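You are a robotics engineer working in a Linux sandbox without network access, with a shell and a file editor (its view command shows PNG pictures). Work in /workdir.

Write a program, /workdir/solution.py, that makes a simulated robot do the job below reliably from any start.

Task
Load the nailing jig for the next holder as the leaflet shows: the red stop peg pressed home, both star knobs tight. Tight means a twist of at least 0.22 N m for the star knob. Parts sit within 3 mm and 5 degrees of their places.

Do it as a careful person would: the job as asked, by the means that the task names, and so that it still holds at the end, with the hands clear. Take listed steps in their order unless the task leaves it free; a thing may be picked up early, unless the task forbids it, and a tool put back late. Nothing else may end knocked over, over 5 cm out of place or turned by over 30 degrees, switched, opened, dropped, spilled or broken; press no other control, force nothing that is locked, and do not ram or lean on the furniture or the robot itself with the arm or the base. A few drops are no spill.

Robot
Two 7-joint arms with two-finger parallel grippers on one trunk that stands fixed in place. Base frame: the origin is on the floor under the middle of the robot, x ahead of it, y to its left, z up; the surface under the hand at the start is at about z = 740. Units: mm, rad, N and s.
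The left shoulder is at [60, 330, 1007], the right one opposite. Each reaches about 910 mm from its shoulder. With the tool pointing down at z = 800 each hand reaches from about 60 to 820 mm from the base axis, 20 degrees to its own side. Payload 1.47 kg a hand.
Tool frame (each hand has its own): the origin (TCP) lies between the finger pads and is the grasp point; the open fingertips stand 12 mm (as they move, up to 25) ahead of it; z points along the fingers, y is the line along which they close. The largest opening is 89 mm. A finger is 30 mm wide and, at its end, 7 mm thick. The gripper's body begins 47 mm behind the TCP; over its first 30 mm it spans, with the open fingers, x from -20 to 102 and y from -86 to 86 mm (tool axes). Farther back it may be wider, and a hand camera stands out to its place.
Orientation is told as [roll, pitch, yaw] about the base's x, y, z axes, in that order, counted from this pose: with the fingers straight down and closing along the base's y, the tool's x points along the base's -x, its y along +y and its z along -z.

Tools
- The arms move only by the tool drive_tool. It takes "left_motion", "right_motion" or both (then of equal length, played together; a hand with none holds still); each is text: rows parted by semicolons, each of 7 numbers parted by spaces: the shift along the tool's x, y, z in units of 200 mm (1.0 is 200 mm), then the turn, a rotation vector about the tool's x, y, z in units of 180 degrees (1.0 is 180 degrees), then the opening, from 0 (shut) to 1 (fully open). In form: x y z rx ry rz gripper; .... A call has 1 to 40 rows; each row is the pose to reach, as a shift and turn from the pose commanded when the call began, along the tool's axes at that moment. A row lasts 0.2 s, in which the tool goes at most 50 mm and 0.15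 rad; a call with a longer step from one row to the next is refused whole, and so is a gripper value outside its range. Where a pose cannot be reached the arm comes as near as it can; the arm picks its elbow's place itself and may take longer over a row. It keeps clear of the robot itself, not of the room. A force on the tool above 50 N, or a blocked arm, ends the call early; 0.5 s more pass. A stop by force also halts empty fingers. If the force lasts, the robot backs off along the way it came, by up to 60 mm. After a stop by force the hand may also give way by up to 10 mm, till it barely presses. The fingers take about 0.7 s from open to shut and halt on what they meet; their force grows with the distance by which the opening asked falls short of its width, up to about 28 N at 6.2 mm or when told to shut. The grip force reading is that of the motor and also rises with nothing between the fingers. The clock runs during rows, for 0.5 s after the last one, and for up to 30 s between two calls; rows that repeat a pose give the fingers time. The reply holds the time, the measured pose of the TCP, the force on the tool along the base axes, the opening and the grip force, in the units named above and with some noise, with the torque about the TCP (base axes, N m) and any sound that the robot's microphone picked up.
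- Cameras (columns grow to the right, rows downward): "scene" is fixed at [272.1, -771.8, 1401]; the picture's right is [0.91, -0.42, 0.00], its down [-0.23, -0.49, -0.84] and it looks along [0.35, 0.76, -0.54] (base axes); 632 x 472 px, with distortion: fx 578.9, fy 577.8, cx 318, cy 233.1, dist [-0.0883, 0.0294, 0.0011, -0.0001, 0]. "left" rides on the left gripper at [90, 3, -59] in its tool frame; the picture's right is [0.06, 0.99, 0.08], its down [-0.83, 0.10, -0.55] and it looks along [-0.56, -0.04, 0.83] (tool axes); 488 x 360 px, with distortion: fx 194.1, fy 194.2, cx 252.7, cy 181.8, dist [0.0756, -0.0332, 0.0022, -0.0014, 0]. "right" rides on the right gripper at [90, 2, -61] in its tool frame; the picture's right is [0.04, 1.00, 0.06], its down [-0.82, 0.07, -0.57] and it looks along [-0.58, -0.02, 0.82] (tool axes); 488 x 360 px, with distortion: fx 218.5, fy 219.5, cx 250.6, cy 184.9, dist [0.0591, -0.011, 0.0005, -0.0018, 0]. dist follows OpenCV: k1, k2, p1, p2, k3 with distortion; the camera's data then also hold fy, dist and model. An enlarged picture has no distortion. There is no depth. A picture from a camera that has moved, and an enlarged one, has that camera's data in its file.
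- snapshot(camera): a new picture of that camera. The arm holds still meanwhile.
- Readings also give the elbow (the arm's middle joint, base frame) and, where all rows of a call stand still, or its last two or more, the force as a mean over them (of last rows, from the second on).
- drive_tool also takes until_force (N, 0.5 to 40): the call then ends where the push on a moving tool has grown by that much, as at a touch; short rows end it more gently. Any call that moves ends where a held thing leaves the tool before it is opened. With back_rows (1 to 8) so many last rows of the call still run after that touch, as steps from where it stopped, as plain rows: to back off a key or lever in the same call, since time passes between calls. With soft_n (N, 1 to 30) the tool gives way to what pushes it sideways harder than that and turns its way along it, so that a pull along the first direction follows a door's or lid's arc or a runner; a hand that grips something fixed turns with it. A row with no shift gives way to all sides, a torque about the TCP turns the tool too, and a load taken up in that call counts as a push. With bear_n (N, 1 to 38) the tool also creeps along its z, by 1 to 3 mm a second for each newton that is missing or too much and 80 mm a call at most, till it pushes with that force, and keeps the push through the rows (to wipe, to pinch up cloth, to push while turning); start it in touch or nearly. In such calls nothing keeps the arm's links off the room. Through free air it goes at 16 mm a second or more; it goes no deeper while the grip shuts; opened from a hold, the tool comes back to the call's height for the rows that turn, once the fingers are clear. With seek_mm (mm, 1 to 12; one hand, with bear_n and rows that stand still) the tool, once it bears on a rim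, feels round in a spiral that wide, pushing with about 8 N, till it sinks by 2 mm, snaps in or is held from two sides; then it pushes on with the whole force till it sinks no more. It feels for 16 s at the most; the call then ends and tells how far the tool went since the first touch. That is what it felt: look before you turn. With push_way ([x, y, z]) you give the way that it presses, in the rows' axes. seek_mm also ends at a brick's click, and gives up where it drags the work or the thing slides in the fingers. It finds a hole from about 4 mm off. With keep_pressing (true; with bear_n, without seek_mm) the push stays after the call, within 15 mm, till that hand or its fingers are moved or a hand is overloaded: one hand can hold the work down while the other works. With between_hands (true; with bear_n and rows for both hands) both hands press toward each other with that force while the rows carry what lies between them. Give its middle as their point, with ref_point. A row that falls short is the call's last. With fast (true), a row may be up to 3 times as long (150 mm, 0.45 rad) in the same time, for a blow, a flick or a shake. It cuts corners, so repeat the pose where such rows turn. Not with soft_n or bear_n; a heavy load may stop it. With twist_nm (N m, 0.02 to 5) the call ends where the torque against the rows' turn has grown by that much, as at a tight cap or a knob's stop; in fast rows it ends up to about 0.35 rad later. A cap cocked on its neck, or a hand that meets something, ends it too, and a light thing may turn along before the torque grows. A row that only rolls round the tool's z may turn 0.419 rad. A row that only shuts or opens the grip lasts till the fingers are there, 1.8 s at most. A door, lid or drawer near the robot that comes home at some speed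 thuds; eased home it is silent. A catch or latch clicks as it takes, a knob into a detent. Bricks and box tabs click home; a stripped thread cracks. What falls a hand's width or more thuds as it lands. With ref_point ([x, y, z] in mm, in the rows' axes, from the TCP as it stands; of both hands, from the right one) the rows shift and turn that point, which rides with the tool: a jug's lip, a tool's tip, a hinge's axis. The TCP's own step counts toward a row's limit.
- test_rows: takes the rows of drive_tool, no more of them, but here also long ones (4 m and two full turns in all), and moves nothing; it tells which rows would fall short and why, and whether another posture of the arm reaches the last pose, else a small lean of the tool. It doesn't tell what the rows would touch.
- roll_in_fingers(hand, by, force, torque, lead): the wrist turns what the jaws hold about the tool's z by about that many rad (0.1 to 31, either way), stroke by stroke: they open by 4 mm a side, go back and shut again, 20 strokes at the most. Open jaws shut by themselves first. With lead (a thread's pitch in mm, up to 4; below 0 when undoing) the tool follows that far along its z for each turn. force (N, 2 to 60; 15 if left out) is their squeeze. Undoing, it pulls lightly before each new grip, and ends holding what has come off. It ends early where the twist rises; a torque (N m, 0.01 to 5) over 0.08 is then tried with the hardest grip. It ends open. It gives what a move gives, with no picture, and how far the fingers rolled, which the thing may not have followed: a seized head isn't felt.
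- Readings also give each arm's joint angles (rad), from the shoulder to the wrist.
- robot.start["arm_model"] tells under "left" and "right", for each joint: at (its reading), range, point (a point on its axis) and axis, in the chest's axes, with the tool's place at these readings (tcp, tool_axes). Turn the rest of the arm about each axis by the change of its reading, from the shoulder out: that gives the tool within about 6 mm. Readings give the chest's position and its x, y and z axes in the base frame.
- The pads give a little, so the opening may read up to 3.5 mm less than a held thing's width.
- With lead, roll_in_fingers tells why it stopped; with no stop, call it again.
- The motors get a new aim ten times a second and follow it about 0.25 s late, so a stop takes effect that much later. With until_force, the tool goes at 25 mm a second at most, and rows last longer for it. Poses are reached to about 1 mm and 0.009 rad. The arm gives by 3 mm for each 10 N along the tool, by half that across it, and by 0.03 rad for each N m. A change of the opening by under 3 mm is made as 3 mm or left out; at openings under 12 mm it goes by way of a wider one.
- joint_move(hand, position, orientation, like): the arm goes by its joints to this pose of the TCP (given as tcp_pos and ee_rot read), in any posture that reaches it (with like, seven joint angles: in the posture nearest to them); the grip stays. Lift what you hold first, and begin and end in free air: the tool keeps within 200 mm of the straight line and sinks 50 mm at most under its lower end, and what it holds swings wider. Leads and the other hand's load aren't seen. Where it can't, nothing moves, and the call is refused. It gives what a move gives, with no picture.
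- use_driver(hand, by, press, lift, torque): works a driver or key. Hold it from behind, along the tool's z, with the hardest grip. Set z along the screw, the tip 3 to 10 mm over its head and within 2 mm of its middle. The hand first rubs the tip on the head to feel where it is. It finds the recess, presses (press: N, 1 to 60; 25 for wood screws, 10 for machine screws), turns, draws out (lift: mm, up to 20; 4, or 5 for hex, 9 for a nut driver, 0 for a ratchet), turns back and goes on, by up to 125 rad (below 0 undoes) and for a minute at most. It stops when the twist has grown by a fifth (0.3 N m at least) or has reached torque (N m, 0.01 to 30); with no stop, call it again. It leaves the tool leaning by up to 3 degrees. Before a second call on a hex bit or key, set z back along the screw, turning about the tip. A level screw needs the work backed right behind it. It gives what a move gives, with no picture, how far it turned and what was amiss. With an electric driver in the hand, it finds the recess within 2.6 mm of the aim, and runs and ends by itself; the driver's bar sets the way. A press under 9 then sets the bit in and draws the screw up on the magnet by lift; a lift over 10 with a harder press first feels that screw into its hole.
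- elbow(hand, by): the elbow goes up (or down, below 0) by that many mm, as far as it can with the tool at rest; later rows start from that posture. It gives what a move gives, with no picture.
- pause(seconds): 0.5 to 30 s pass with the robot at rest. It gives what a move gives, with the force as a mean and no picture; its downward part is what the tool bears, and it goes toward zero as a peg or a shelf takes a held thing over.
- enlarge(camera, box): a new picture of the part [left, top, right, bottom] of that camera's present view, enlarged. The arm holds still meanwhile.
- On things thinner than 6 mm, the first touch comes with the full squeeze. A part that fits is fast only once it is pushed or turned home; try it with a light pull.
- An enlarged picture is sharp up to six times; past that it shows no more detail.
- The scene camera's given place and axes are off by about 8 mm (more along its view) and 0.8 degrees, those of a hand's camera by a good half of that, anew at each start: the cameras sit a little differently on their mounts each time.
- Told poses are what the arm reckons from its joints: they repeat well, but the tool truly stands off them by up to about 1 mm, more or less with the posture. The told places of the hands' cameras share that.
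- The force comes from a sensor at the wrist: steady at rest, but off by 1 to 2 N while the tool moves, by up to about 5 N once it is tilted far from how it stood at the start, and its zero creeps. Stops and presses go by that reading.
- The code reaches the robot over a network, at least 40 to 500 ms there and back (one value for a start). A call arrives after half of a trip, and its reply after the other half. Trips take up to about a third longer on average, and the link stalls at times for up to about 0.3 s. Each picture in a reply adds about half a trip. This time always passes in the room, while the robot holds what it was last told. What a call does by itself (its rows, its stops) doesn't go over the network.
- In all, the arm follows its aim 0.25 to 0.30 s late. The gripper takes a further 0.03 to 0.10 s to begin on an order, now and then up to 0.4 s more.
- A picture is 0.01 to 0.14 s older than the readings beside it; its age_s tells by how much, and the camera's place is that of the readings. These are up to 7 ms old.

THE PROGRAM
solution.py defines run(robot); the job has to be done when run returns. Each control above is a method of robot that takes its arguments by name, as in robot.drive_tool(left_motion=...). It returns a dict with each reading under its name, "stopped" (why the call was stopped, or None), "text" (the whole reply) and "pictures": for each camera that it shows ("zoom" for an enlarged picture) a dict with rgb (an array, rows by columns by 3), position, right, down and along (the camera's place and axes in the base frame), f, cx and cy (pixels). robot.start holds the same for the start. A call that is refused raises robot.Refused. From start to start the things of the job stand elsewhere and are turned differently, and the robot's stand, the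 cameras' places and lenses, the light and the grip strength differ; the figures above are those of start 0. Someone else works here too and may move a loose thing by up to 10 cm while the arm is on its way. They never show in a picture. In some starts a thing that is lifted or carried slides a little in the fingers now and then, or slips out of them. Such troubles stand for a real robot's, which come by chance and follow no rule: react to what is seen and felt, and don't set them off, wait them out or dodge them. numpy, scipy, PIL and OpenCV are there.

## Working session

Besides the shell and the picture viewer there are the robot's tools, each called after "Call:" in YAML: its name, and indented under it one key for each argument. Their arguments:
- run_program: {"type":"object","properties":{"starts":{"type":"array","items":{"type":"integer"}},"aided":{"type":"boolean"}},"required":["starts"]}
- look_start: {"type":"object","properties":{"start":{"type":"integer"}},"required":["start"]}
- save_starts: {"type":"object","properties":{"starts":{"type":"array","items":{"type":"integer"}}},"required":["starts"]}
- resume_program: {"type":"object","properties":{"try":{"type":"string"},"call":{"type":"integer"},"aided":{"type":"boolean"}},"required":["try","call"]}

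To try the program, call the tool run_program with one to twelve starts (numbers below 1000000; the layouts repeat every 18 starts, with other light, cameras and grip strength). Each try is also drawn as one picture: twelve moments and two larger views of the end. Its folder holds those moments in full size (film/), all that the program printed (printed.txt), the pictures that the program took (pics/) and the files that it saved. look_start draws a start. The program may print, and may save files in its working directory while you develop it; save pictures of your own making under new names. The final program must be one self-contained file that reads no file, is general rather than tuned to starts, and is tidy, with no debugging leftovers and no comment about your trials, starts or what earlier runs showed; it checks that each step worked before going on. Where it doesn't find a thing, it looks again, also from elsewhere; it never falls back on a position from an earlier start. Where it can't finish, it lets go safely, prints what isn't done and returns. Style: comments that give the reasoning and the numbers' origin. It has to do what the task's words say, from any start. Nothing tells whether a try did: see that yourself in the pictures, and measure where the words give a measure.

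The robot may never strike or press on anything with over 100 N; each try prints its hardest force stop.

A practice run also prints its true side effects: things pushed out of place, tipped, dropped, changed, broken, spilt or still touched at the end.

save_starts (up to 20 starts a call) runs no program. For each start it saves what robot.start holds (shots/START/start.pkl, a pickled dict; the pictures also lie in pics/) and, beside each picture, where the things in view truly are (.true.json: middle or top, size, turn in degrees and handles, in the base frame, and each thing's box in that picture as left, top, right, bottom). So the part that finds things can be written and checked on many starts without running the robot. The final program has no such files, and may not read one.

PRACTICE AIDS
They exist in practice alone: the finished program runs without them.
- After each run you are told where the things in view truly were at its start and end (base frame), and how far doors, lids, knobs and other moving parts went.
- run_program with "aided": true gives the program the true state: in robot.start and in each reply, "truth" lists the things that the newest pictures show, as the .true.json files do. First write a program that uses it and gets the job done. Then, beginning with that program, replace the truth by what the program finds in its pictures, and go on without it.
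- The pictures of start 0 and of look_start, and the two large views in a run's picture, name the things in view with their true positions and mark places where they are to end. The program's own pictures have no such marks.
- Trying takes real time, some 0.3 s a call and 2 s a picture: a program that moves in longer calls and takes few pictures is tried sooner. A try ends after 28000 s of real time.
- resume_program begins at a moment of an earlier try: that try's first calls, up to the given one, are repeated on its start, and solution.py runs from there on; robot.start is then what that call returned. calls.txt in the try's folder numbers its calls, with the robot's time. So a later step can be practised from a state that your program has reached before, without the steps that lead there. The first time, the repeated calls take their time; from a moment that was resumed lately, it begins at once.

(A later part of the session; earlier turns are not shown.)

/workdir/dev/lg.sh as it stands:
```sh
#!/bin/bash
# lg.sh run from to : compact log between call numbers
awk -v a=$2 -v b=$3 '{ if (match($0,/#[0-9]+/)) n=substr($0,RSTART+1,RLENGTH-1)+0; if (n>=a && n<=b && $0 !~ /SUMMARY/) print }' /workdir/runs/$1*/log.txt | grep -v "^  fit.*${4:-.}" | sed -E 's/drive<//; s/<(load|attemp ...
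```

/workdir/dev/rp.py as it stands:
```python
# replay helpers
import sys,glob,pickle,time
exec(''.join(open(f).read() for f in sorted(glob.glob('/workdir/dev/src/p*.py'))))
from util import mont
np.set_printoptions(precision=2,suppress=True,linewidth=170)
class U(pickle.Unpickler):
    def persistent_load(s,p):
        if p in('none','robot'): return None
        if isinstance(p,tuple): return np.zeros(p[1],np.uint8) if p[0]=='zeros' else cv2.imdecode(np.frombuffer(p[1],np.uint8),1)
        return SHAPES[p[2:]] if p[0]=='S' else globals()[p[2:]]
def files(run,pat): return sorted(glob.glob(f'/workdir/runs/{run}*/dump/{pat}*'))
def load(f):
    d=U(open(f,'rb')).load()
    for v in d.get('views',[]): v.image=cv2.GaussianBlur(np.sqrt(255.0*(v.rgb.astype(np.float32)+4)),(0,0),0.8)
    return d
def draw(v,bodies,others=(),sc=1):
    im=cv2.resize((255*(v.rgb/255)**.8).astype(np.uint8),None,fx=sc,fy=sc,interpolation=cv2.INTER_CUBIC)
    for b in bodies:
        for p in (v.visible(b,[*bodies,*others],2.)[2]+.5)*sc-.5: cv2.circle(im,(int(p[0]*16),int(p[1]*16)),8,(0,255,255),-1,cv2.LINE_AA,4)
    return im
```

Call:
run_program:
  starts: [71,63,57,73,74,75,76,77,78,79,80,81]

```text
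start 71: the program ran to its end; ended at 956 s after 419 calls; force stops 0; side effects: none; picture: runs/039_start71/film.png
truly, at the start (base frame, mm): side slat middle [748.0, 257.0, 771.0], turned 75.0 degrees; side slat middle [704.0, 268.0, 771.0], turned 75.0 degrees; tapered core middle [563.0, -223.0, 769.0], turned -87.0 degrees; face slat middle [661.0, 279.0, 789.0], turned -105.0 degrees; nail guide middle [730.0, -235.0, 754.0], turned -67.0 degrees; stop peg middle [531.0, 65.0, 797.0], turned -44.0 degrees; star knob middle [507.0, 8.0, 748.0], turned -118.0 degrees; star knob middle [492.0, -73.0, 748.0], turned -142.0 degrees; peg block middle [531.0, 65.0, 751.0], turned -96.0 degrees
truly, at the end (base frame, mm): side slat middle [710.0, 3.0, 798.0], turned -95.0 degrees; side slat middle [635.0, 3.0, 798.0], turned -85.0 degrees; tapered core middle [672.0, 3.0, 787.0], turned -90.0 degrees; face slat middle [673.0, 3.0, 835.0], turned -90.0 degrees; nail guide middle [672.0, 4.0, 853.0], turned -90.0 degrees; stop peg middle [610.0, 3.0, 793.0], turned -44.0 degrees; star knob middle [672.0, 75.0, 853.0], turned 86.0 degrees; star knob middle [672.0, -69.0, 853.0], turned 69.0 degrees; peg block middle [531.0, 65.0, 751.0], turned -96.0 degrees; slat stand middle [705.0, 269.0, 752.0], turned -105.0 degrees
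steps 14 calls 419 cpu 159 | #343 Could not seat the right knob: it is no longer where it was. | #419 The jig is loaded.

start 63: the program ran to its end; ended at 907 s after 398 calls; force stops 0; side effects: none; picture: runs/039_start63/film.png
truly, at the start (base frame, mm): side slat middle [653.0, 180.0, 776.0], turned -112.0 degrees; side slat middle [696.0, 161.0, 776.0], turned 68.0 degrees; tapered core middle [508.0, -288.0, 774.0], turned -95.0 degrees; face slat middle [611.0, 198.0, 795.0], turned 68.0 degrees; nail guide middle [657.0, -292.0, 758.0], turned -90.0 degrees; stop peg middle [511.0, 14.0, 803.0], turned 178.0 degrees; star knob middle [453.0, -52.0, 753.0], turned -105.0 degrees; star knob middle [422.0, -152.0, 753.0], turned -77.0 degrees; peg block middle [511.0, 14.0, 755.0], turned -107.0 degrees
truly, at the end (base frame, mm): side slat middle [686.0, -64.0, 804.0], turned -101.0 degrees; side slat middle [609.0, -56.0, 804.0], turned -91.0 degrees; tapered core middle [648.0, -60.0, 792.0], turned -96.0 degrees; face slat middle [648.0, -60.0, 842.0], turned -96.0 degrees; nail guide middle [647.0, -60.0, 860.0], turned -96.0 degrees; stop peg middle [584.0, -54.0, 798.0], turned 171.0 degrees; star knob middle [640.0, -134.0, 861.0], turned -45.0 degrees; star knob middle [655.0, 13.0, 861.0], turned 16.0 degrees; slat stand middle [653.0, 180.0, 756.0], turned -112.0 degrees; peg block middle [511.0, 14.0, 755.0], turned -107.0 degrees
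steps 14 calls 398 cpu 155 | #398 The jig is loaded.

start 57: the program ran to its end; ended at 1138 s after 432 calls; force stops 0; side effects: none; picture: runs/039_start57/film.png
truly, at the start (base frame, mm): side slat middle [676.0, 308.0, 765.0], turned 84.0 degrees; side slat middle [590.0, 319.0, 765.0], turned -96.0 degrees; tapered core middle [480.0, -187.0, 763.0], turned -73.0 degrees; face slat middle [633.0, 314.0, 783.0], turned 84.0 degrees; nail guide middle [719.0, -225.0, 749.0], turned -78.0 degrees; stop peg middle [533.0, 88.0, 790.0], turned -179.0 degrees; star knob middle [440.0, -23.0, 743.0], turned -46.0 degrees; star knob middle [597.0, -178.0, 743.0], turned -61.0 degrees; peg block middle [533.0, 88.0, 746.0], turned -55.0 degrees; slat stand middle [633.0, 314.0, 747.0], turned -96.0 degrees
truly, at the end (base frame, mm): side slat middle [693.0, 27.0, 792.0], turned -94.0 degrees; side slat middle [621.0, 26.0, 792.0], turned -84.0 degrees; tapered core middle [657.0, 26.0, 780.0], turned -89.0 degrees; face slat middle [657.0, 27.0, 827.0], turned -89.0 degrees; nail guide middle [656.0, 26.0, 844.0], turned -89.0 degrees; stop peg middle [597.0, 24.0, 786.0], turned -119.0 degrees; star knob middle [655.0, 95.0, 844.0], turned -116.0 degrees; star knob middle [658.0, -44.0, 844.0], turned -61.0 degrees; peg block middle [533.0, 88.0, 746.0], turned -55.0 degrees; slat stand middle [633.0, 314.0, 747.0], turned -96.0 degrees
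steps 14 calls 432 cpu 359 | #297 Could not seat the left knob: it is no longer where it was. | #315 Could not seat the left knob: the fingers met something. | #432 The jig is loaded.

start 73: the program ran to its end; ended at 906 s after 403 calls; force stops 0; side effects: none; picture: runs/039_start73/film.png
truly, at the start (base frame, mm): side slat middle [597.0, 304.0, 772.0], turned -70.0 degrees; side slat middle [638.0, 318.0, 772.0], turned 110.0 degrees; tapered core middle [535.0, -209.0, 769.0], turned -56.0 degrees; face slat middle [556.0, 289.0, 789.0], turned 110.0 degrees; nail guide middle [708.0, -209.0, 755.0], turned -99.0 degrees; stop peg middle [509.0, 168.0, 796.0], turned -156.0 degrees; star knob middle [491.0, -23.0, 750.0], turned -94.0 degrees; star knob middle [506.0, -111.0, 750.0], turned -90.0 degrees; peg block middle [509.0, 168.0, 752.0], turned -61.0 degrees; slat stand middle [597.0, 303.0, 753.0], turned -70.0 degrees
truly, at the end (base frame, mm): side slat middle [635.0, 30.0, 798.0], turned -84.0 degrees; side slat middle [708.0, 31.0, 798.0], turned -94.0 degrees; tapered core middle [671.0, 29.0, 787.0], turned -89.0 degrees; face slat middle [671.0, 30.0, 833.0], turned -89.0 degrees; nail guide middle [670.0, 30.0, 850.0], turned -89.0 degrees; stop peg middle [611.0, 28.0, 792.0], turned -97.0 degrees; star knob middle [670.0, 99.0, 851.0], turned -52.0 degrees; star knob middle [673.0, -40.0, 851.0], turned -59.0 degrees; peg block middle [508.0, 168.0, 752.0], turned -61.0 degrees; slat stand middle [596.0, 303.0, 753.0], turned -70.0 degrees
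steps 14 calls 403 cpu 152 | #403 The jig is loaded.

start 74: the program ran to its end; ended at 1129 s after 431 calls; force stops 0; side effects: none; picture: runs/039_start74/film.png
truly, at the start (base frame, mm): side slat middle [583.0, 296.0, 774.0], turned -87.0 degrees; side slat middle [539.0, 294.0, 774.0], turned -87.0 degrees; tapered core middle [518.0, -234.0, 771.0], turned -81.0 degrees; face slat middle [628.0, 297.0, 791.0], turned -87.0 degrees; nail guide middle [727.0, -285.0, 756.0], turned -84.0 degrees; stop peg middle [482.0, 123.0, 799.0], turned -17.0 degrees; star knob middle [482.0, -19.0, 751.0], turned -91.0 degrees; star knob middle [604.0, -230.0, 751.0], turned -105.0 degrees; peg block middle [482.0, 123.0, 753.0], turned -126.0 degrees; slat stand middle [583.0, 295.0, 754.0], turned -87.0 degrees
truly, at the end (base frame, mm): side slat middle [620.0, 10.0, 801.0], turned -85.0 degrees; side slat middle [694.0, 11.0, 801.0], turned -94.0 degrees; tapered core middle [657.0, 10.0, 789.0], turned -89.0 degrees; face slat middle [658.0, 12.0, 837.0], turned -89.0 degrees; nail guide middle [657.0, 11.0, 854.0], turned -89.0 degrees; stop peg middle [596.0, 10.0, 795.0], turned 37.0 degrees; star knob middle [656.0, 81.0, 855.0], turned 139.0 degrees; star knob middle [658.0, -61.0, 855.0], turned 68.0 degrees; peg block middle [481.0, 124.0, 753.0], turned -126.0 degrees; slat stand middle [583.0, 295.0, 754.0], turned -87.0 degrees
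steps 14 calls 431 cpu 299 | #303 SLIP at [480. -18. 883.] | #303 Could not seat the left knob: it has slipped out of the fingers. | #431 The jig is loaded.

start 75: the program ran to its end; ended at 929 s after 406 calls; force stops 1, the hardest at 50 N; side effects: none; picture: runs/039_start75/film.png
truly, at the start (base frame, mm): side slat middle [676.0, 308.0, 765.0], turned 84.0 degrees; side slat middle [590.0, 319.0, 765.0], turned -96.0 degrees; tapered core middle [480.0, -187.0, 763.0], turned -73.0 degrees; face slat middle [633.0, 314.0, 783.0], turned 84.0 degrees; nail guide middle [719.0, -225.0, 749.0], turned -78.0 degrees; stop peg middle [533.0, 88.0, 790.0], turned -179.0 degrees; star knob middle [440.0, -23.0, 743.0], turned -46.0 degrees; star knob middle [597.0, -178.0, 743.0], turned -61.0 degrees; peg block middle [533.0, 88.0, 746.0], turned -55.0 degrees; slat stand middle [633.0, 314.0, 747.0], turned -96.0 degrees
truly, at the end (base frame, mm): side slat middle [693.0, 27.0, 792.0], turned -94.0 degrees; side slat middle [621.0, 26.0, 792.0], turned -84.0 degrees; tapered core middle [657.0, 26.0, 780.0], turned -89.0 degrees; face slat middle [657.0, 27.0, 827.0], turned -88.0 degrees; nail guide middle [656.0, 26.0, 844.0], turned -89.0 degrees; stop peg middle [597.0, 24.0, 786.0], turned -121.0 degrees; star knob middle [655.0, 95.0, 844.0], turned -51.0 degrees; star knob middle [658.0, -44.0, 844.0], turned -54.0 degrees; peg block middle [533.0, 88.0, 746.0], turned -55.0 degrees; slat stand middle [631.0, 314.0, 747.0], turned -96.0 degrees
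steps 14 calls 406 cpu 223 | #334 Could not seat the right knob: it is no longer where it was. | #406 The jig is loaded.

start 76: the program ran to its end; ended at 1080 s after 465 calls; force stops 0; side effects: none; picture: runs/039_start76/film.png
truly, at the start (base frame, mm): side slat middle [673.0, 186.0, 771.0], turned -96.0 degrees; side slat middle [717.0, 180.0, 771.0], turned 84.0 degrees; tapered core middle [517.0, -302.0, 768.0], turned -135.0 degrees; face slat middle [628.0, 191.0, 788.0], turned 84.0 degrees; nail guide middle [709.0, -330.0, 753.0], turned -115.0 degrees; stop peg middle [532.0, 121.0, 796.0], turned 51.0 degrees; star knob middle [492.0, -40.0, 748.0], turned -114.0 degrees; star knob middle [514.0, -137.0, 748.0], turned -91.0 degrees; peg block middle [532.0, 121.0, 750.0], turned -124.0 degrees
truly, at the end (base frame, mm): side slat middle [713.0, -71.0, 798.0], turned -101.0 degrees; side slat middle [638.0, -62.0, 798.0], turned -92.0 degrees; tapered core middle [676.0, -67.0, 786.0], turned -96.0 degrees; face slat middle [675.0, -68.0, 834.0], turned -96.0 degrees; nail guide middle [675.0, -67.0, 852.0], turned -96.0 degrees; stop peg middle [614.0, -61.0, 792.0], turned 13.0 degrees; star knob middle [684.0, 4.0, 852.0], turned 8.0 degrees; star knob middle [667.0, -139.0, 853.0], turned -56.0 degrees; peg block middle [532.0, 121.0, 750.0], turned -124.0 degrees; slat stand middle [673.0, 186.0, 751.0], turned -96.0 degrees
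steps 14 calls 465 cpu 241 | #334 SLIP at [492. -41. 902.] | #334 Could not seat the left knob: it has slipped out of the fingers. | #465 The jig is loaded.

start 77: the program ran to its end; ended at 908 s after 394 calls; force stops 0; side effects: none; picture: runs/039_start77/film.png
truly, at the start (base frame, mm): side slat middle [701.0, 236.0, 771.0], turned -91.0 degrees; side slat middle [614.0, 238.0, 771.0], turned -91.0 degrees; tapered core middle [582.0, -315.0, 769.0], turned -107.0 degrees; face slat middle [657.0, 236.0, 788.0], turned -91.0 degrees; nail guide middle [720.0, -287.0, 754.0], turned -79.0 degrees; stop peg middle [486.0, 107.0, 796.0], turned 165.0 degrees; star knob middle [496.0, -23.0, 749.0], turned -81.0 degrees; star knob middle [479.0, -117.0, 749.0], turned -70.0 degrees; peg block middle [486.0, 107.0, 751.0], turned -126.0 degrees; slat stand middle [657.0, 236.0, 752.0], turned -91.0 degrees
truly, at the end (base frame, mm): side slat middle [628.0, -19.0, 798.0], turned -89.0 degrees; side slat middle [701.0, -23.0, 798.0], turned -98.0 degrees; tapered core middle [664.0, -22.0, 786.0], turned -93.0 degrees; face slat middle [664.0, -22.0, 833.0], turned -93.0 degrees; nail guide middle [663.0, -23.0, 850.0], turned -93.0 degrees; stop peg middle [604.0, -19.0, 792.0], turned 160.0 degrees; star knob middle [668.0, 47.0, 850.0], turned -136.0 degrees; star knob middle [660.0, -91.0, 850.0], turned -142.0 degrees; peg block middle [486.0, 107.0, 751.0], turned -126.0 degrees; slat stand middle [657.0, 236.0, 752.0], turned -91.0 degrees
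steps 14 calls 394 cpu 150 | #394 The jig is loaded.

start 78: the program ran to its end; ended at 998 s after 402 calls; force stops 0; side effects: none; picture: runs/039_start78/film.png
truly, at the start (base frame, mm): side slat middle [635.0, 257.0, 763.0], turned -79.0 degrees; side slat middle [593.0, 248.0, 763.0], turned -79.0 degrees; tapered core middle [549.0, -179.0, 760.0], turned -98.0 degrees; face slat middle [677.0, 264.0, 780.0], turned -79.0 degrees; nail guide middle [752.0, -173.0, 746.0], turned -70.0 degrees; stop peg middle [478.0, 191.0, 787.0], turned -10.0 degrees; star knob middle [567.0, 68.0, 741.0], turned -103.0 degrees; star knob middle [538.0, -57.0, 741.0], turned -108.0 degrees; peg block middle [478.0, 191.0, 743.0], turned -43.0 degrees; slat stand middle [635.0, 256.0, 744.0], turned -79.0 degrees
truly, at the end (base frame, mm): side slat middle [638.0, 38.0, 789.0], turned -83.0 degrees; side slat middle [709.0, 41.0, 789.0], turned -93.0 degrees; tapered core middle [673.0, 39.0, 778.0], turned -88.0 degrees; face slat middle [674.0, 40.0, 823.0], turned -88.0 degrees; nail guide middle [674.0, 39.0, 840.0], turned -88.0 degrees; stop peg middle [614.0, 37.0, 783.0], turned 52.0 degrees; star knob middle [676.0, -29.0, 841.0], turned 93.0 degrees; star knob middle [670.0, 107.0, 841.0], turned 104.0 degrees; peg block middle [478.0, 191.0, 743.0], turned -43.0 degrees; slat stand middle [635.0, 256.0, 744.0], turned -79.0 degrees
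steps 14 calls 402 cpu 151 | #402 The jig is loaded.

start 79: the program ran to its end; ended at 926 s after 402 calls; force stops 0; side effects: none; picture: runs/039_start79/film.png
truly, at the start (base frame, mm): side slat middle [566.0, 249.0, 776.0], turned -76.0 degrees; side slat middle [648.0, 267.0, 776.0], turned 104.0 degrees; tapered core middle [591.0, -217.0, 773.0], turned -92.0 degrees; face slat middle [607.0, 259.0, 792.0], turned 104.0 degrees; nail guide middle [723.0, -269.0, 759.0], turned -105.0 degrees; stop peg middle [522.0, 34.0, 799.0], turned -29.0 degrees; star knob middle [473.0, -39.0, 754.0], turned -80.0 degrees; star knob middle [497.0, -101.0, 754.0], turned -70.0 degrees; peg block middle [522.0, 34.0, 756.0], turned -64.0 degrees; slat stand middle [607.0, 258.0, 757.0], turned -76.0 degrees
truly, at the end (base frame, mm): side slat middle [712.0, -15.0, 801.0], turned -96.0 degrees; side slat middle [643.0, -14.0, 801.0], turned -87.0 degrees; tapered core middle [678.0, -15.0, 790.0], turned -91.0 degrees; face slat middle [678.0, -15.0, 835.0], turned -92.0 degrees; nail guide middle [677.0, -15.0, 852.0], turned -92.0 degrees; stop peg middle [620.0, -14.0, 796.0], turned -33.0 degrees; star knob middle [679.0, 52.0, 852.0], turned 25.0 degrees; star knob middle [676.0, -82.0, 852.0], turned 36.0 degrees; slat stand middle [607.0, 258.0, 757.0], turned -77.0 degrees; peg block middle [522.0, 34.0, 756.0], turned -64.0 degrees
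steps 14 calls 402 cpu 158 | #175 Could not seat the face slat: it has slid too far for the grip that the other hand meant to take. | #402 The jig is loaded.

start 80: the program ran to its end; ended at 1085 s after 397 calls; force stops 0; side effects: none; picture: runs/039_start80/film.png
truly, at the start (base frame, mm): side slat middle [634.0, 248.0, 778.0], turned -86.0 degrees; side slat middle [592.0, 246.0, 778.0], turned -86.0 degrees; tapered core middle [541.0, -238.0, 775.0], turned -113.0 degrees; face slat middle [677.0, 250.0, 795.0], turned -86.0 degrees; nail guide middle [682.0, -240.0, 761.0], turned -73.0 degrees; stop peg middle [468.0, 134.0, 802.0], turned 147.0 degrees; star knob middle [503.0, -5.0, 756.0], turned -52.0 degrees; star knob middle [547.0, -31.0, 756.0], turned -86.0 degrees; peg block middle [468.0, 134.0, 758.0], turned -126.0 degrees; slat stand middle [634.0, 247.0, 759.0], turned -86.0 degrees
truly, at the end (base frame, mm): side slat middle [617.0, 5.0, 804.0], turned -85.0 degrees; side slat middle [688.0, 6.0, 804.0], turned -95.0 degrees; tapered core middle [652.0, 5.0, 792.0], turned -90.0 degrees; face slat middle [652.0, 6.0, 838.0], turned -90.0 degrees; nail guide middle [651.0, 6.0, 855.0], turned -90.0 degrees; stop peg middle [594.0, 5.0, 798.0], turned -155.0 degrees; star knob middle [652.0, 73.0, 855.0], turned 110.0 degrees; star knob middle [652.0, -63.0, 855.0], turned 47.0 degrees; peg block middle [468.0, 134.0, 758.0], turned -126.0 degrees; slat stand middle [634.0, 248.0, 759.0], turned -86.0 degrees
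steps 14 calls 397 cpu 148 | #397 The jig is loaded.

start 81: the program ran to its end; ended at 417 s after 265 calls; force stops 0; side effects: none; picture: runs/039_start81/film.png
truly, at the start (base frame, mm): side slat middle [653.0, 180.0, 776.0], turned -112.0 degrees; side slat middle [696.0, 161.0, 776.0], turned 68.0 degrees; tapered core middle [508.0, -288.0, 774.0], turned -95.0 degrees; face slat middle [611.0, 198.0, 795.0], turned 68.0 degrees; nail guide middle [657.0, -292.0, 758.0], turned -90.0 degrees; stop peg middle [511.0, 14.0, 803.0], turned 178.0 degrees; star knob middle [453.0, -52.0, 753.0], turned -105.0 degrees; star knob middle [422.0, -152.0, 753.0], turned -77.0 degrees; peg block middle [511.0, 14.0, 755.0], turned -107.0 degrees; slat stand middle [653.0, 179.0, 756.0], turned -112.0 degrees
truly, at the end (base frame, mm): side slat middle [686.0, -64.0, 804.0], turned -100.0 degrees; side slat middle [748.0, 151.0, 748.0], turned 70.0 degrees; tapered core middle [647.0, -60.0, 792.0], turned -96.0 degrees; face slat middle [611.0, 198.0, 795.0], turned 68.0 degrees; nail guide middle [657.0, -292.0, 758.0], turned -90.0 degrees; stop peg middle [511.0, 14.0, 803.0], turned 178.0 degrees; star knob middle [453.0, -52.0, 753.0], turned -105.0 degrees; star knob middle [422.0, -152.0, 753.0], turned -77.0 degrees; slat stand middle [653.0, 179.0, 756.0], turned -112.0 degrees; peg block middle [511.0, 14.0, 755.0], turned -107.0 degrees
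steps 3 calls 265 cpu 98 | #134 SLIP at [697. 162. 940.] | #134 Could not seat the near side slat: it has slipped out of the fingers. | #171 Could not seat the near side slat: no hand can get at it as it lies. | #187 Could not seat the near side slat: no hand can get at it as it lies. | #202 Could not seat the near side slat: no hand can get at it as it lies. | #217 Could not seat the near side slat: no hand can get at it as it lies. | #232 Could not seat the near side slat: no hand can get at it as it lies. | #247 Could not seat the near side slat: no hand can get at it as it lies. | #262 Could not seat the near side slat: no hand can get at it as it lies. | #265 Not done: seat the near side slat; seat the face slat; seat the stop peg; press the stop peg home; seat the na
```

```bash
cd /workdir/dev && ls && W=170 ./lg.sh 039_start81 130 200 | grep -v "go<scour" | head -100; cat t.py; cat mk.sh; wc -l src/*
```

```text
a.png
b.png
cal_test.py
calib.py
ck50.pkl
dbg.py
e.py
e1.py
e2.py
e3.py
e4.py
e5.py
ed.py
evset.py
geo.py
ident.py
idfing.py
idfing2.py
idjig.py
idjig2.py
idparts.py
idslat.py
jig0.pkl
jig1.pkl
jig2.pkl
js.py
js2.py
keep0.pkl
keep1.pkl
kin.py
lf.py
lf2.py
lf3.py
lg.sh
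lib0.py
mk.sh
mkset.py
mont.py
ms.py
off.py
ph.py
ph0.png
ph0_0.png
ph0_1.png
ph1.png
ph1_0.png
ph1_1.png
ph2.png
ph2.py
ph3.png
ph_0.txt
ph_1.txt
plan_test.py
rp.py
set0.pkl
set1.pkl
sheet.py
sheet0.png
sheet1.png
sheet2.png
src
src_v1
src_v2
src_v3
src_v4
src_v5
src_v6
src_v7
src_v8
st.py
t.py
t2.py
t3.py
t_block.py
t_knob.py
t_knob2.py
t_knob3.py
t_scour.py
tj.py
tj2.py
util.py
x_drop.py
x_drop2.py
x_flip.py
x_torque.py
 #130 t211 l go<take<pick [696.1 161. 841.] yaw 67.8 tilt 3.4 F [0.1 0.1 0.2] op 32.0 uf5 
 #131 t214 l feel<take<pick [696.1 162.6 811.1] yaw 67.8 tilt 3.4 F [0.1 0. 0.2] op 32.0 uf5 
 #132 t216 l open_to<take<pick [696.1 162.4 811.] yaw 67.8 tilt 3.4 F [0.3 -0.1 0.2] op 7.5 
 #133 t218 l go<pick<fetch [695.9 162.4 850.7] yaw 67.8 tilt 3.4 F [0.2 0.1 -0.1] op 7.5 uf35 
 WAY placing ('left', 'cost 0.0', 'w 7.7 op 31.7', 'tips', array([0.4, 6.5, 0.]), 'tilt 10 yaw -91') cpu 0.1
 #134 RAISED drive_tool None [696.6 162.2 939.7] it has slipped out of the fingers
Could not seat the near side slat: it has slipped out of the fingers.
 #135 t222 l recover<run [696.6 162.3 939.5] yaw 67.8 tilt 3.4 F [0.4 0.1 0.1] op 0.0 {'seconds': 1.5} 
 #136 t225 l go<recover [696.3 158.9 989.6] yaw 67.8 tilt 3.4 F [0.3 0.1 -0.1] op 0.0 uf10 
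== step 3 seat the near side slat call #136 cpu 41
 #137 t227 l swing<travel<visit<scour [681.9 159.5 953.4] yaw 15.1 tilt 0.2 F [0.3 -0.2 0.3] op 0.0 
 see #147 scour side 0.68 at [688.3 182. 754.8] yaw -115.5 moved [-41.41 -39.5 -5.47] [122.57 119.51 11.88] 
 see #148 is_there side 0.57 at [676.3 153.8 758.3] yaw -115.4 moved [-30.63 -1.26 3.49] [0.15 22.19 -178.52] 
 #149 t239 l swing<travel<visit<scour [712.2 201. 953.4] yaw 19.4 tilt 0.0 F [0.7 -0.4 0.1] op 0.0 
 see #159 scour side 0.60 at [752.9 150.4 747.6] yaw 66.2 moved [752.91 150.36 747.61] [150.4 98.07 -0.73] 
 see #161 is_there side 0.80 at [752.6 150.6 748.7] yaw 66.2 moved [-0.1 0.42 -1.04] [-1.45 -0.46 -179.94] 
 #162 t256 l swing<travel<park<visit [450.4 249.8 1070.] yaw -45.0 tilt 27.9 F [-0.5 0.3 -1.] op 0.0 
 #163 t263 r swing<travel<visit<review [627. -61.7 943.8] yaw -9.9 tilt 0.1 F [-0.8 0.1 0.] op 45.9 
 see #167 examine side 0.79 at [686.7 -64.6 808.6] yaw -100.9 moved [0.32 -0.27 -0.16] [0.41 -0.29 0.01] 
 GAUGE #167 examine side r 0.79 jig [-0.16 -0.13 0.19] [-0.15 0.03 -0.15] body [686.8 -64.6 808.6]
 EXAMINE #167 far side slat (array([-0.1 , 0.41, -0.5]), '0.5')
 see #171 examine core 0.62 at [647.5 -59.9 762.3] yaw -96.0 moved [-0.29 -0.6 -0.09] [0.05 0.12 -0.07] 
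 GAUGE #171 examine core r 0.62 jig [-0.13 -0.03 0.31] [-0.12 0.07 -0.13] body [647.5 -59.9 762.3]
 EXAMINE #171 core (array([-0.67, -0.34, 0.12]), '0.2')
 WAY straight None cpu 0.1
 WAY roundabout None cpu 0.4
Could not seat the near side slat: no hand can get at it as it lies.
 #172 t274 l recover<run [450.3 249.8 1070.1] yaw -45.1 tilt 27.8 F [-0.3 0.3 -1.2] op 0.0 {'seconds': 1.5} 
 #173 t277 r go<recover [627.1 -61.4 993.6] yaw -9.9 tilt 0.2 F [-0.7 0.2 -0.3] op 45.9 uf10 
== step 3 seat the near side slat call #173 cpu 56
 #174 t283 r swing<travel<park<visit [449.3 -250.5 1070.4] yaw 45.0 tilt 28.2 F [-0.9 -0.2 0.2] op 45.9 
 #175 t290 l swing<travel<visit<scour [699.7 156.1 953.9] yaw 15.4 tilt 0.1 F [0.5 -0.3 0.2] op 0.0 
 see #185 scour side 0.60 at [753.1 150.1 747.4] yaw 66.4 moved [753.11 150.11 747.42] [150.48 98.43 -0.46] 
 see #187 is_there side 0.72 at [752.3 150. 748.9] yaw 66.4 moved [0.38 0.71 -1.48] [-1.04 -1.43 -179.98] 
 WAY straight None cpu 0.1
 WAY roundabout None cpu 0.2
Could not seat the near side slat: no hand can get at it as it lies.
 #188 t305 l recover<run [707. 127.1 953.9] yaw 15.5 tilt 0.1 F [0.6 0. 0.1] op 0.0 {'seconds': 1.5} 
 #189 t308 l go<recover [706.6 127.2 1003.7] yaw 15.5 tilt 0.1 F [0.7 0.1 0.] op 0.0 uf10 
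== step 3 seat the near side slat call #189 cpu 63
 #190 t310 l swing<travel<visit<scour [698.7 155.8 953.9] yaw 15.5 tilt 0.1 F [0.6 -0.1 0.2] op 0.0 
 see #200 scour side 0.61 at [752.7 150.3 747.6] yaw 66.4 moved [752.71 150.29 747.6] [150.55 98.43 -0.73] 
from rp import *
f=sorted(glob.glob('/workdir/runs/037_start71/ck4_*'))
print(f)
job=U(open(f[2],'rb')).load()[2]
job.reckon(U(open(glob.glob('/workdir/runs/037_start71/ck1_*')[0],'rb')).load()[2].jig.pose)
b=job.lying('face')[0]
for d in ((0,0,0),(3,0,0),(-3,0,0),(0,-1,0)):
    b.pose=job.seat(PARTS[3])@shift(*d)
    w=job.ways(PARTS[3],b)
    for x in (45,55,60,64,66,68,70,72):
        s=job.scale; width=2*(FACE_HALF*s-np.tan(np.radians(TAPER))*(x-14.6))
        ok=[bool(w.access(arm,Grip(0,back(shift(x,0,-SLAT_THICK*s/2-be)@turn(EZ,side)@DOWN,tip_ahead(width)),width),b.pose)) for arm in job.arms for side in (0,180) for be in (2,-1.5,-3)]
        print(d,x,np.array(ok,int))
#!/bin/bash
# mk.sh [python dict for the dev wrapper | final]
cd /workdir/dev
if [ "$1" = final ]; then cat src/p*.py > ../solution.py
else (cat src/p*.py; echo; echo "CFG = dict($1)"; cat dbg.py) > ../solution.py; fi
python -m py_compile ../solution.py && wc -l ../solution.py
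   205 src/p1_geo.py
   173 src/p2_shapes.py
   398 src/p3_vision.py
   200 src/p4_arm.py
   319 src/p5_plan.py
   326 src/p6_bench.py
   429 src/p7_job.py
  2050 total
```

```bash
cd /workdir/dev && cat src/p5_plan*
```

```text
# --------------------------------------------------------------------------
# The leaflet, and ways to bring a part to its seat
# --------------------------------------------------------------------------
def side_seat(side):
    return side_frame(side) @ shift(-0.4, side * 4.2, 45.42) @ turn(EY, -SIDE_TAPER) @ UPRIGHT


# Seats are in the jig's frame. From hover mm above its seat, clear of what guides it, a part goes
# down by touch, until the force; it is in if it stops at most short mm above the seat.
Part = namedtuple("Part", "name kind seat hover force short")
GUIDE_LEVEL = SIDE_TOP + SLAT_THICK + 1.2  # the slats' edges are not quite level
PARTS = [
    Part("core", "core", np.eye(4), 42, 10, 2.5),
    Part("far side slat", "side", side_seat(1), 38, 5, 2.5),
    Part("near side slat", "side", side_seat(-1), 38, 5, 2.5),
    Part("face slat", "face", shift(0, 0, SIDE_TOP + SLAT_THICK / 2 + 0.4), 20, 5, 2.5),
    Part("stop peg", "peg", shift(*PEG_HOLE, 0), 17, 8, 9.0),
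    Part("nail guide", "guide", shift(0, 0, GUIDE_LEVEL), 18, 6, 2.5),
    Part("left knob", "knob", shift(-STUD_X, 0, GUIDE_LEVEL + GUIDE_THICK), 13, 4, 9.5),
    Part("right knob", "knob", shift(STUD_X, 0, GUIDE_LEVEL + GUIDE_THICK), 13, 4, 9.5),
]

# The turns that leave a part looking the same.
TURNS = {
    "core": [np.eye(4)], "guide": [np.eye(4)],
    "side": [np.eye(4), turn(EX, 180)], "face": [np.eye(4), turn(EX, 180)],
    "knob": [turn(EZ, yaw) for yaw in range(0, 360, 60)],
    "peg": [turn(EZ, yaw) for yaw in range(0, 360, 30)],
}

STEEPEST = 62.0                            # a hand tilted further would lie on the table
UPRIGHT_REACH = 690.0                      # from the shoulder, for a hand that points down, with some to spare
Grip = namedtuple("Grip", "cost tool width")       # the tool's pose in the part's frame
Way = namedtuple("Way", "arm grip pose opening")   # the part's pose, and the opening to come and go
Stroke = namedtuple("Stroke", "arm start move dragging")       # of shut fingers that shift a part


def back(tool, distance):
    return tool @ shift(0, 0, -distance)


def pinches(kind, s):
    """Where the fingertips may stand on a part of scale s: (cost, place, width).

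    The place's z points to the hand, and the fingers close along its y. Deep pinches near the
    middle cost least; the dear ones serve a part that has fallen over.
    """
    below, flank = turn(EX, 180), turn(EX, -90)

    def across(half, taper, x):
        """A tapered part meets the pads at their edge, 14.6 mm from their middle."""
        return 2 * (half * s - np.tan(np.radians(taper)) * (x - 14.6))

    if kind in ("core", "guide"):
        base, length, width = (CORE_BODY, 80.8, CORE_HANDLE) if kind == "core" else (GUIDE_THICK, 48, GUIDE_HANDLE)
        for up in (3.5, 6, 8.5, 11):
            yield 3 + up / 5, shift(0, 0, base * s + up) @ turn(EZ, 90), length * s
            for x in (0, -18, 18) if kind == "core" else (0,):
                yield up / 5 + abs(x) / 12, shift(x, 0, base * s + up), width * s
    if kind == "core":
        for x in (-42, 0, 42):
            yield 4, below @ shift(x, 0, -20), across(33.43, TAPER, x)
            for side in (-1, 1):
                ledge = shift(x, side * (33.43 * s - 13), CORE_BODY * s / 2) @ turn(EX, -side * 90)
                yield 4, turn(EZ, -side * TAPER) @ ledge, CORE_BODY * s
    if kind == "guide":
        for x in (25, 45):
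            yield 4 + x / 25, below @ shift(x, 0, -9), across(41.5, TAPER, x)
    if kind in ("side", "face"):
        half, taper = (SIDE_HALF, SIDE_TAPER) if kind == "side" else (FACE_HALF, TAPER)
        for x in (0, -22, 22, -48, 48):
            for depth in (22, 17, 12):
                place = turn(EZ, -taper) @ shift(x, half * s - depth, 0) @ flank
                yield abs(x) / 25 + (22 - depth) / 8, place, SLAT_THICK * s
        for x in (0, 10, 14, 18, 22, -45, 45, 62, 70):
            width = across(half, taper, x)
            for cost, beyond in ((0, 2), (1, -1.5), (3, -3)):
                place = shift(x, 0, -SLAT_THICK * s / 2 - beyond)
                yield cost + (x / 28) ** 2 + max(0, width - 81) / 1.5, place, width
    if kind == "peg":
        yield 0, shift(0, 0, (PEG_TOP - 24) * s), PEG_HEAD * s
        yield 4, shift(0, 0, 22 * s) @ turn(EY, 90) @ shift(0, 0, -8), 18.1 * s
    if kind == "knob":
        for yaw, width in ((0, 35.5), (-10, 37), (10, 37), (-20, 37.8), (20, 37.8), (30, 38)):
            for x, up in ((0, 4), (-5, 4), (5, 4), (0, 9.5)):
                yield abs(yaw) / 6 + abs(x) / 4 + (up - 4) / 4, turn(EZ, yaw) @ shift(x, 0, up), width * s
        yield 4, below @ shift(0, 0, 1.7 - HUB_HIGH * s), HUB_WIDE * s


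@lru_cache(maxsize=None)
def grips_on(kind, scale):
    """Each pinch with the camera to either side and the wrist leaning in the pads' plane: that
    gains reach, and lets two hands hold one part. A knob is to be turned, so it is held straight."""
    leans = (0,) if kind == "knob" else (0, -10, 10, -20, 20, -30, 30, 45, 60)
    return [Grip(cost, back(alike @ place @ turn(EZ, side) @ DOWN @ turn(EY, lean), tip_ahead(width)), width)
            for cost, place, width in pinches(kind, scale) if width < WIDEST - 4
            for alike in TURNS[kind] for side in (0, 180) for lean in leans]


def tilt_of(tool):
    return angle(tool[:3, 2], -EZ)


def strain(arm, tool):
    """What speaks against a pose: a tilted tool, a stretched arm, and a wrist far from the roll
    that has the camera on the robot's side and most of a turn to the right left."""
    x, y, _ = back(tool, 250)[:3, 3] - arm.shoulder
    roll = wrap(yaw_of(tool @ DOWN) - np.degrees(np.arctan2(y, x)) + 45)
    tilt = tilt_of(tool) / 22
    return tilt + tilt ** 2 + max(0.0, np.hypot(x, y) - 600) / 70 + abs(roll) / 180


def on_table(jig, points):
    """The table's front edge runs 245 mm before the jig's middle."""
    return apply(inv(jig.pose), points)[..., 1].min() > -220


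def lane(body, ahead):
    """The points of the body's surface in a strip through its middle."""
    points = body.surface(1.5)
    return points[np.abs(np.cross(points - points.mean(0), ahead)[:, 2]) < 3]


class Obstacles:
    """Points, and planes as poses whose z points into the free side."""

    def __init__(self, points, planes=()):
        self.tree, self.planes = cKDTree(points, balanced_tree=False), planes

    def miss(self, points, gap):
        if any(((points - plane[:3, 3]) @ plane[:3, 2]).min() < gap - 0.5 for plane in self.planes):
            return False
        near = points[np.all((points > self.tree.mins - gap) & (points < self.tree.maxes + gap), axis=1)]
        return not len(near) or self.tree.query(near, distance_upper_bound=gap)[0].min() >= gap

    def let_by(self, arm, tool, opening, gaps=(1.5, 5.0)):
        """The fingers' shape is known well, that of the rest of the hand only roughly."""
        return all(self.miss(apply(tool, points), gap) for points, gap in zip(arm.outline(opening), gaps))


class Ways:
    """How the hands can take a part and bring it to its seat, among the things that stand about."""

    def __init__(self, arms, part, jig, room, table, whim):
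        self.arms, self.jig, self.room, self.table = arms, jig, room, table
        self.own = Obstacles(SHAPES[part.kind].surface(1.0) * jig.scale)
        turns = TURNS[part.kind][:1 if part.kind == "side" else None]       # those keep their top edge up
        self.seats = [jig.pose @ scaled(part.seat, jig.scale) @ alike for alike in turns]
        lowest = apply(part.seat, SHAPES[part.kind].corners())[:, 2].min()
        self.rise = max(part.hover, (STUD_TOP - lowest) * jig.scale + 6)     # clear of the studs
        # Whim shuffles grips of about equal cost, so that a new try may go another way.
        self.grips = [grip._replace(cost=grip.cost + whim()) for grip in grips_on(part.kind, jig.scale)]
        self.best_grips = {}

    def access(self, arm, grip, pose):
        """The way to hold the part at this pose, if the open hand can get there along its fingers
        and the shut one can go straight up."""
        tool = pose @ grip.tool
        if (tilt_of(tool) > STEEPEST
                or not all(self.room.let_by(arm, raised(tool, h), grip.width) for h in (0, 15, 30, 50, 80))
                or arm.posture(raised(tool, 42)) is None):
            return None
        opening = self.opening(arm, grip, lambda tool, opening: self.room.let_by(arm, pose @ tool, opening))
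        if opening and all(arm.posture(p) is not None for p in (back(tool, 40), tool)):
            return Way(arm, grip, pose, opening)
        return None

    def opening(self, arm, grip, lets_by):
        """The widest opening that passes. Shutting fingers also move ahead, into the part."""
        def passes(tool, opening):
            return lets_by(tool, opening) and (holds_it or self.own.let_by(arm, tool, opening))
        holds_it = arm.load and grip is arm.grip
        if passes(grip.tool, min(grip.width + 6, WIDEST)):
            for opening in np.minimum(grip.width + np.array([24, 16, 10]), WIDEST):
                if all(passes(back(grip.tool, distance), opening) for distance in (0, 12, 25, 45)):
                    return opening
        return None

    def seat_cost(self, arm, grip):
        return min((strain(arm, seat @ grip.tool) for seat in self.seats
                    if tilt_of(seat @ grip.tool) < STEEPEST), default=np.inf)

    def placing(self, arm, grip):
        seats = sorted(self.seats, key=lambda seat: strain(arm, seat @ grip.tool))
        for way in filter(None, (self.access(arm, grip, seat) for seat in seats)):
            if arm.drawn_in(raised(way.pose @ grip.tool, self.rise), 12) is not None:
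                return way
        return None

    def last_grips(self, arm):
        """The best few grips with which this arm can seat the part, and what they cost."""
        if arm not in self.best_grips:
            costs = [(grip.cost + self.seat_cost(arm, grip), grip) for grip in self.grips]
            costs = sorted((option for option in costs if option[0] < np.inf), key=FIRST)
            self.best_grips[arm] = list(islice((option for option in costs if self.placing(arm, option[1])), 60))
        return self.best_grips[arm]

    def passing(self, giver, held, limit=np.inf):
        """The cheapest way, below the limit, in which the other hand can take the part over in
        the air and then seat it: (cost, way)."""
        taker = self.arms[giver is self.arms[0]]
        hand = Obstacles(apply(held.tool, np.concatenate(giver.outline(held.width))))
        # Two arms disagree by up to 3 mm, and the part may slide: a narrow gap costs extra.
        options = [(cost + extra + (angle(held.tool[:3, 2], grip.tool[:3, 2]) / 70) ** 2, gap, grip)
                   for cost, grip in self.last_grips(taker) for extra, gap in ((0, 16.0), (5, 4.0))]
        for cost, gap, grip in sorted(options, key=FIRST):
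            opening = cost < limit and self.opening(
                taker, grip, lambda tool, opening: hand.let_by(taker, tool, opening, (gap, gap + 6)))
            pose = self.meeting(giver, held, taker, grip) if opening else None
            if pose is not None:
                return cost, Way(taker, grip, pose, opening)
        return np.inf, None

    def meeting(self, giver, held, taker, grip):
        """A pose of the part between the arms at which each hand comes from its own side."""
        options = []
        for tilt, bearing, roll in product(range(0, 90, 11), (0, -30, 30), range(0, 360, 15)):
            giving = turn(EZ, bearing) @ turn(EX, -giver.sign * tilt) @ pointing_down(0, 0, 0, roll)
            taking = giving @ inv(held.tool) @ grip.tool
            if taking[2, 2] < 0.05 and taking[1, 2] * taker.sign < 0.05:
                cost = tilt ** 2 + tilt_of(taking) ** 2 + (40 * taking[0, 2]) ** 2 + bearing ** 2
                options.append((cost, giving @ inv(held.tool)))
        points = np.r_[self.own.tree.data, apply(held.tool, np.concatenate(giver.outline(held.width))),
                       apply(grip.tool, np.concatenate(taker.outline(WIDEST)))]
        for _, pose in sorted(options, key=FIRST)[:25]:
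            pose[:3, 3] = 540.0, 0.0, 0.0
            pose = raised(pose, self.table + OVER_ALL - apply(pose, points)[:, 2].min())
            if all(arm.posture(back(pose @ tool, d)) is not None
                   for arm, tool in ((giver, held.tool), (taker, grip.tool)) for d in (0, 110)):
                return pose
        return None

    def first_grips(self, pose):
        return sorted(((grip.cost + strain(arm, pose @ grip.tool), arm, grip) for arm in self.arms
                       for grip in self.grips if tilt_of(pose @ grip.tool) < STEEPEST), key=FIRST)

    def straight(self, pose):
        """The cheapest way to take the part with a grip that can also seat it: (cost, way)."""
        options = [(cost + self.seat_cost(arm, grip), arm, grip) for cost, arm, grip in self.first_grips(pose)]
        for cost, arm, grip in sorted(options, key=FIRST):
            way = cost < np.inf and self.access(arm, grip, pose)
            if way and self.placing(arm, grip):
                return cost, way
        return np.inf, None

    def roundabout(self, pose):
        """The same by way of the other hand. Failing that, any way to take the part, so that it
        can be put down where it is easier to get at."""
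        least, best = np.inf, None
        ways = ((cost, self.access(arm, grip, pose)) for cost, arm, grip in self.first_grips(pose))
        for cost, way in islice((option for option in ways if option[1]), 60):
            total = cost + self.passing(way.arm, way.grip, least - cost)[0]
            if best is None or total < least:
                least, best = total, way
        return least, best

    def freed(self, body, move):
        """Whether a hand could take the part after this move: as it stands now, or toppled flat
        on what is then under its middle. A peg that lies stays so."""
        things, pose = self.room.tree.data, shift(*move) @ body.pose
        flat = pose if body.kind == "peg" else levelled(pose, EZ - unit(move) / 2)
        points = apply(flat @ inv(body.pose), body.surface(3.0))
        under = things[np.linalg.norm((things - points.mean(0) - 8 * unit(move))[:, :2], axis=1) < 2, 2]
        sink = points[:, 2].min() - under.max(initial=self.table)
        poses = [pose, raised(flat, -sink)][:1 + self.room.miss(points + (3 - sink) * EZ, 2)]
        return any(self.access(arm, grip, pose) for pose in poses for _, arm, grip in self.first_grips(pose)[:80])

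    def stroke(self, hands, move, dragging):
        """The easiest of these hands (arm, pose) that can make the move with shut fingers."""
        for arm, start in sorted(hands, key=lambda hand: strain(*hand) + hand[1][2, 3] * (not dragging)):
            path = [shift(*move * share + height * EZ) @ start
                    for height in (60, 30, 0) for share in np.linspace(0, 1, 5)]
            if (all(self.room.let_by(arm, pose, 0) for pose in path)
                    and all(arm.posture(pose) is not None for pose in path)):
                return Stroke(arm, start, move, dragging)
        return None

    def push(self, body, ahead, move):
        """With the fingertips behind the part, and 8 mm to spare."""
        points, hands = lane(body, ahead), []
        rear = points[points @ ahead < (points @ ahead).min() + 7]
        for arm, depth, yaw in product(self.arms, (5.5, 3), yaw_of(body.pose) + np.arange(0, 360, 30)):
            tool = back(pointing_down(*rear.mean(0)[:2], rear[:, 2].max() - depth, yaw), tip_ahead(0))
            starts = (shift(*-ahead * distance) @ tool for distance in range(12, 40, 2))
            hands += islice(((arm, start) for start in starts
                             if self.own.let_by(arm, inv(body.pose) @ start, 0, (2.5, 5))), 1)
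        return self.stroke(hands, move + 8 * unit(move) + 4 * ahead, False)

    def drag(self, body, ahead, move):
        """With the fingertips on the part's leading end; a hand that leans reaches further."""
        points = lane(body, ahead)
        front = points[np.abs(points @ ahead - np.percentile(points @ ahead, 80)) < 4]
        spot = np.r_[front.mean(0)[:2], front[:, 2].max()]
        hands = [(arm, back(shift(*spot) @ turn(unit(np.cross(spot - arm.shoulder, EZ)), lean)
                            @ pointing_down(0, 0, 0, yaw), tip_ahead(0)))
                 for arm, lean, yaw in product(self.arms, (0, 12, 24, 36), range(0, 360, 15))]
        return self.stroke(hands, move, True)

    def shoving(self, body):
        """The shortest push that frees a hemmed-in part. One that is out of reach is dragged as near
        to a shoulder as there is room."""
        def far(move):
            return min(np.linalg.norm((body.pose[:3, 3] + move - arm.shoulder)[:2]) for arm in self.arms)
        points, moves = body.surface(3.0), []
        points = 0.85 * points + 0.15 * points.mean(0) + 3 * EZ      # it may brush along things
        # In the notch at a slat's end the fingers can also push at a slant.
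        for distance, (bearing, slant) in product((15, 30, 45, 62, 120, 180),
                                                  [(90, 0), (270, 0), *product((0, 180), (0, -35, 35))]):
            ahead, way = (turn(EZ, yaw_of(body.pose) + bearing + more)[:3, 0] for more in (0, slant))
            if ((way[0] > 0.5 or on_table(self.jig, body.pose[:3, 3] + distance * way))
                    and all(self.room.miss(points + step * way, 0.7) for step in np.linspace(distance, 5, 5))):
                moves.append((ahead, distance * way))
        pushes = (self.push(body, ahead, move) for ahead, move in moves
                  if np.linalg.norm(move) < 100 and self.freed(body, move))
        drags = (self.drag(body, ahead, move) for ahead, move in sorted(moves, key=lambda m: far(m[1]))
                 if far(0) > max(far(move) + 5, UPRIGHT_REACH))
        return next(filter(None, chain(pushes, drags)), None)
```

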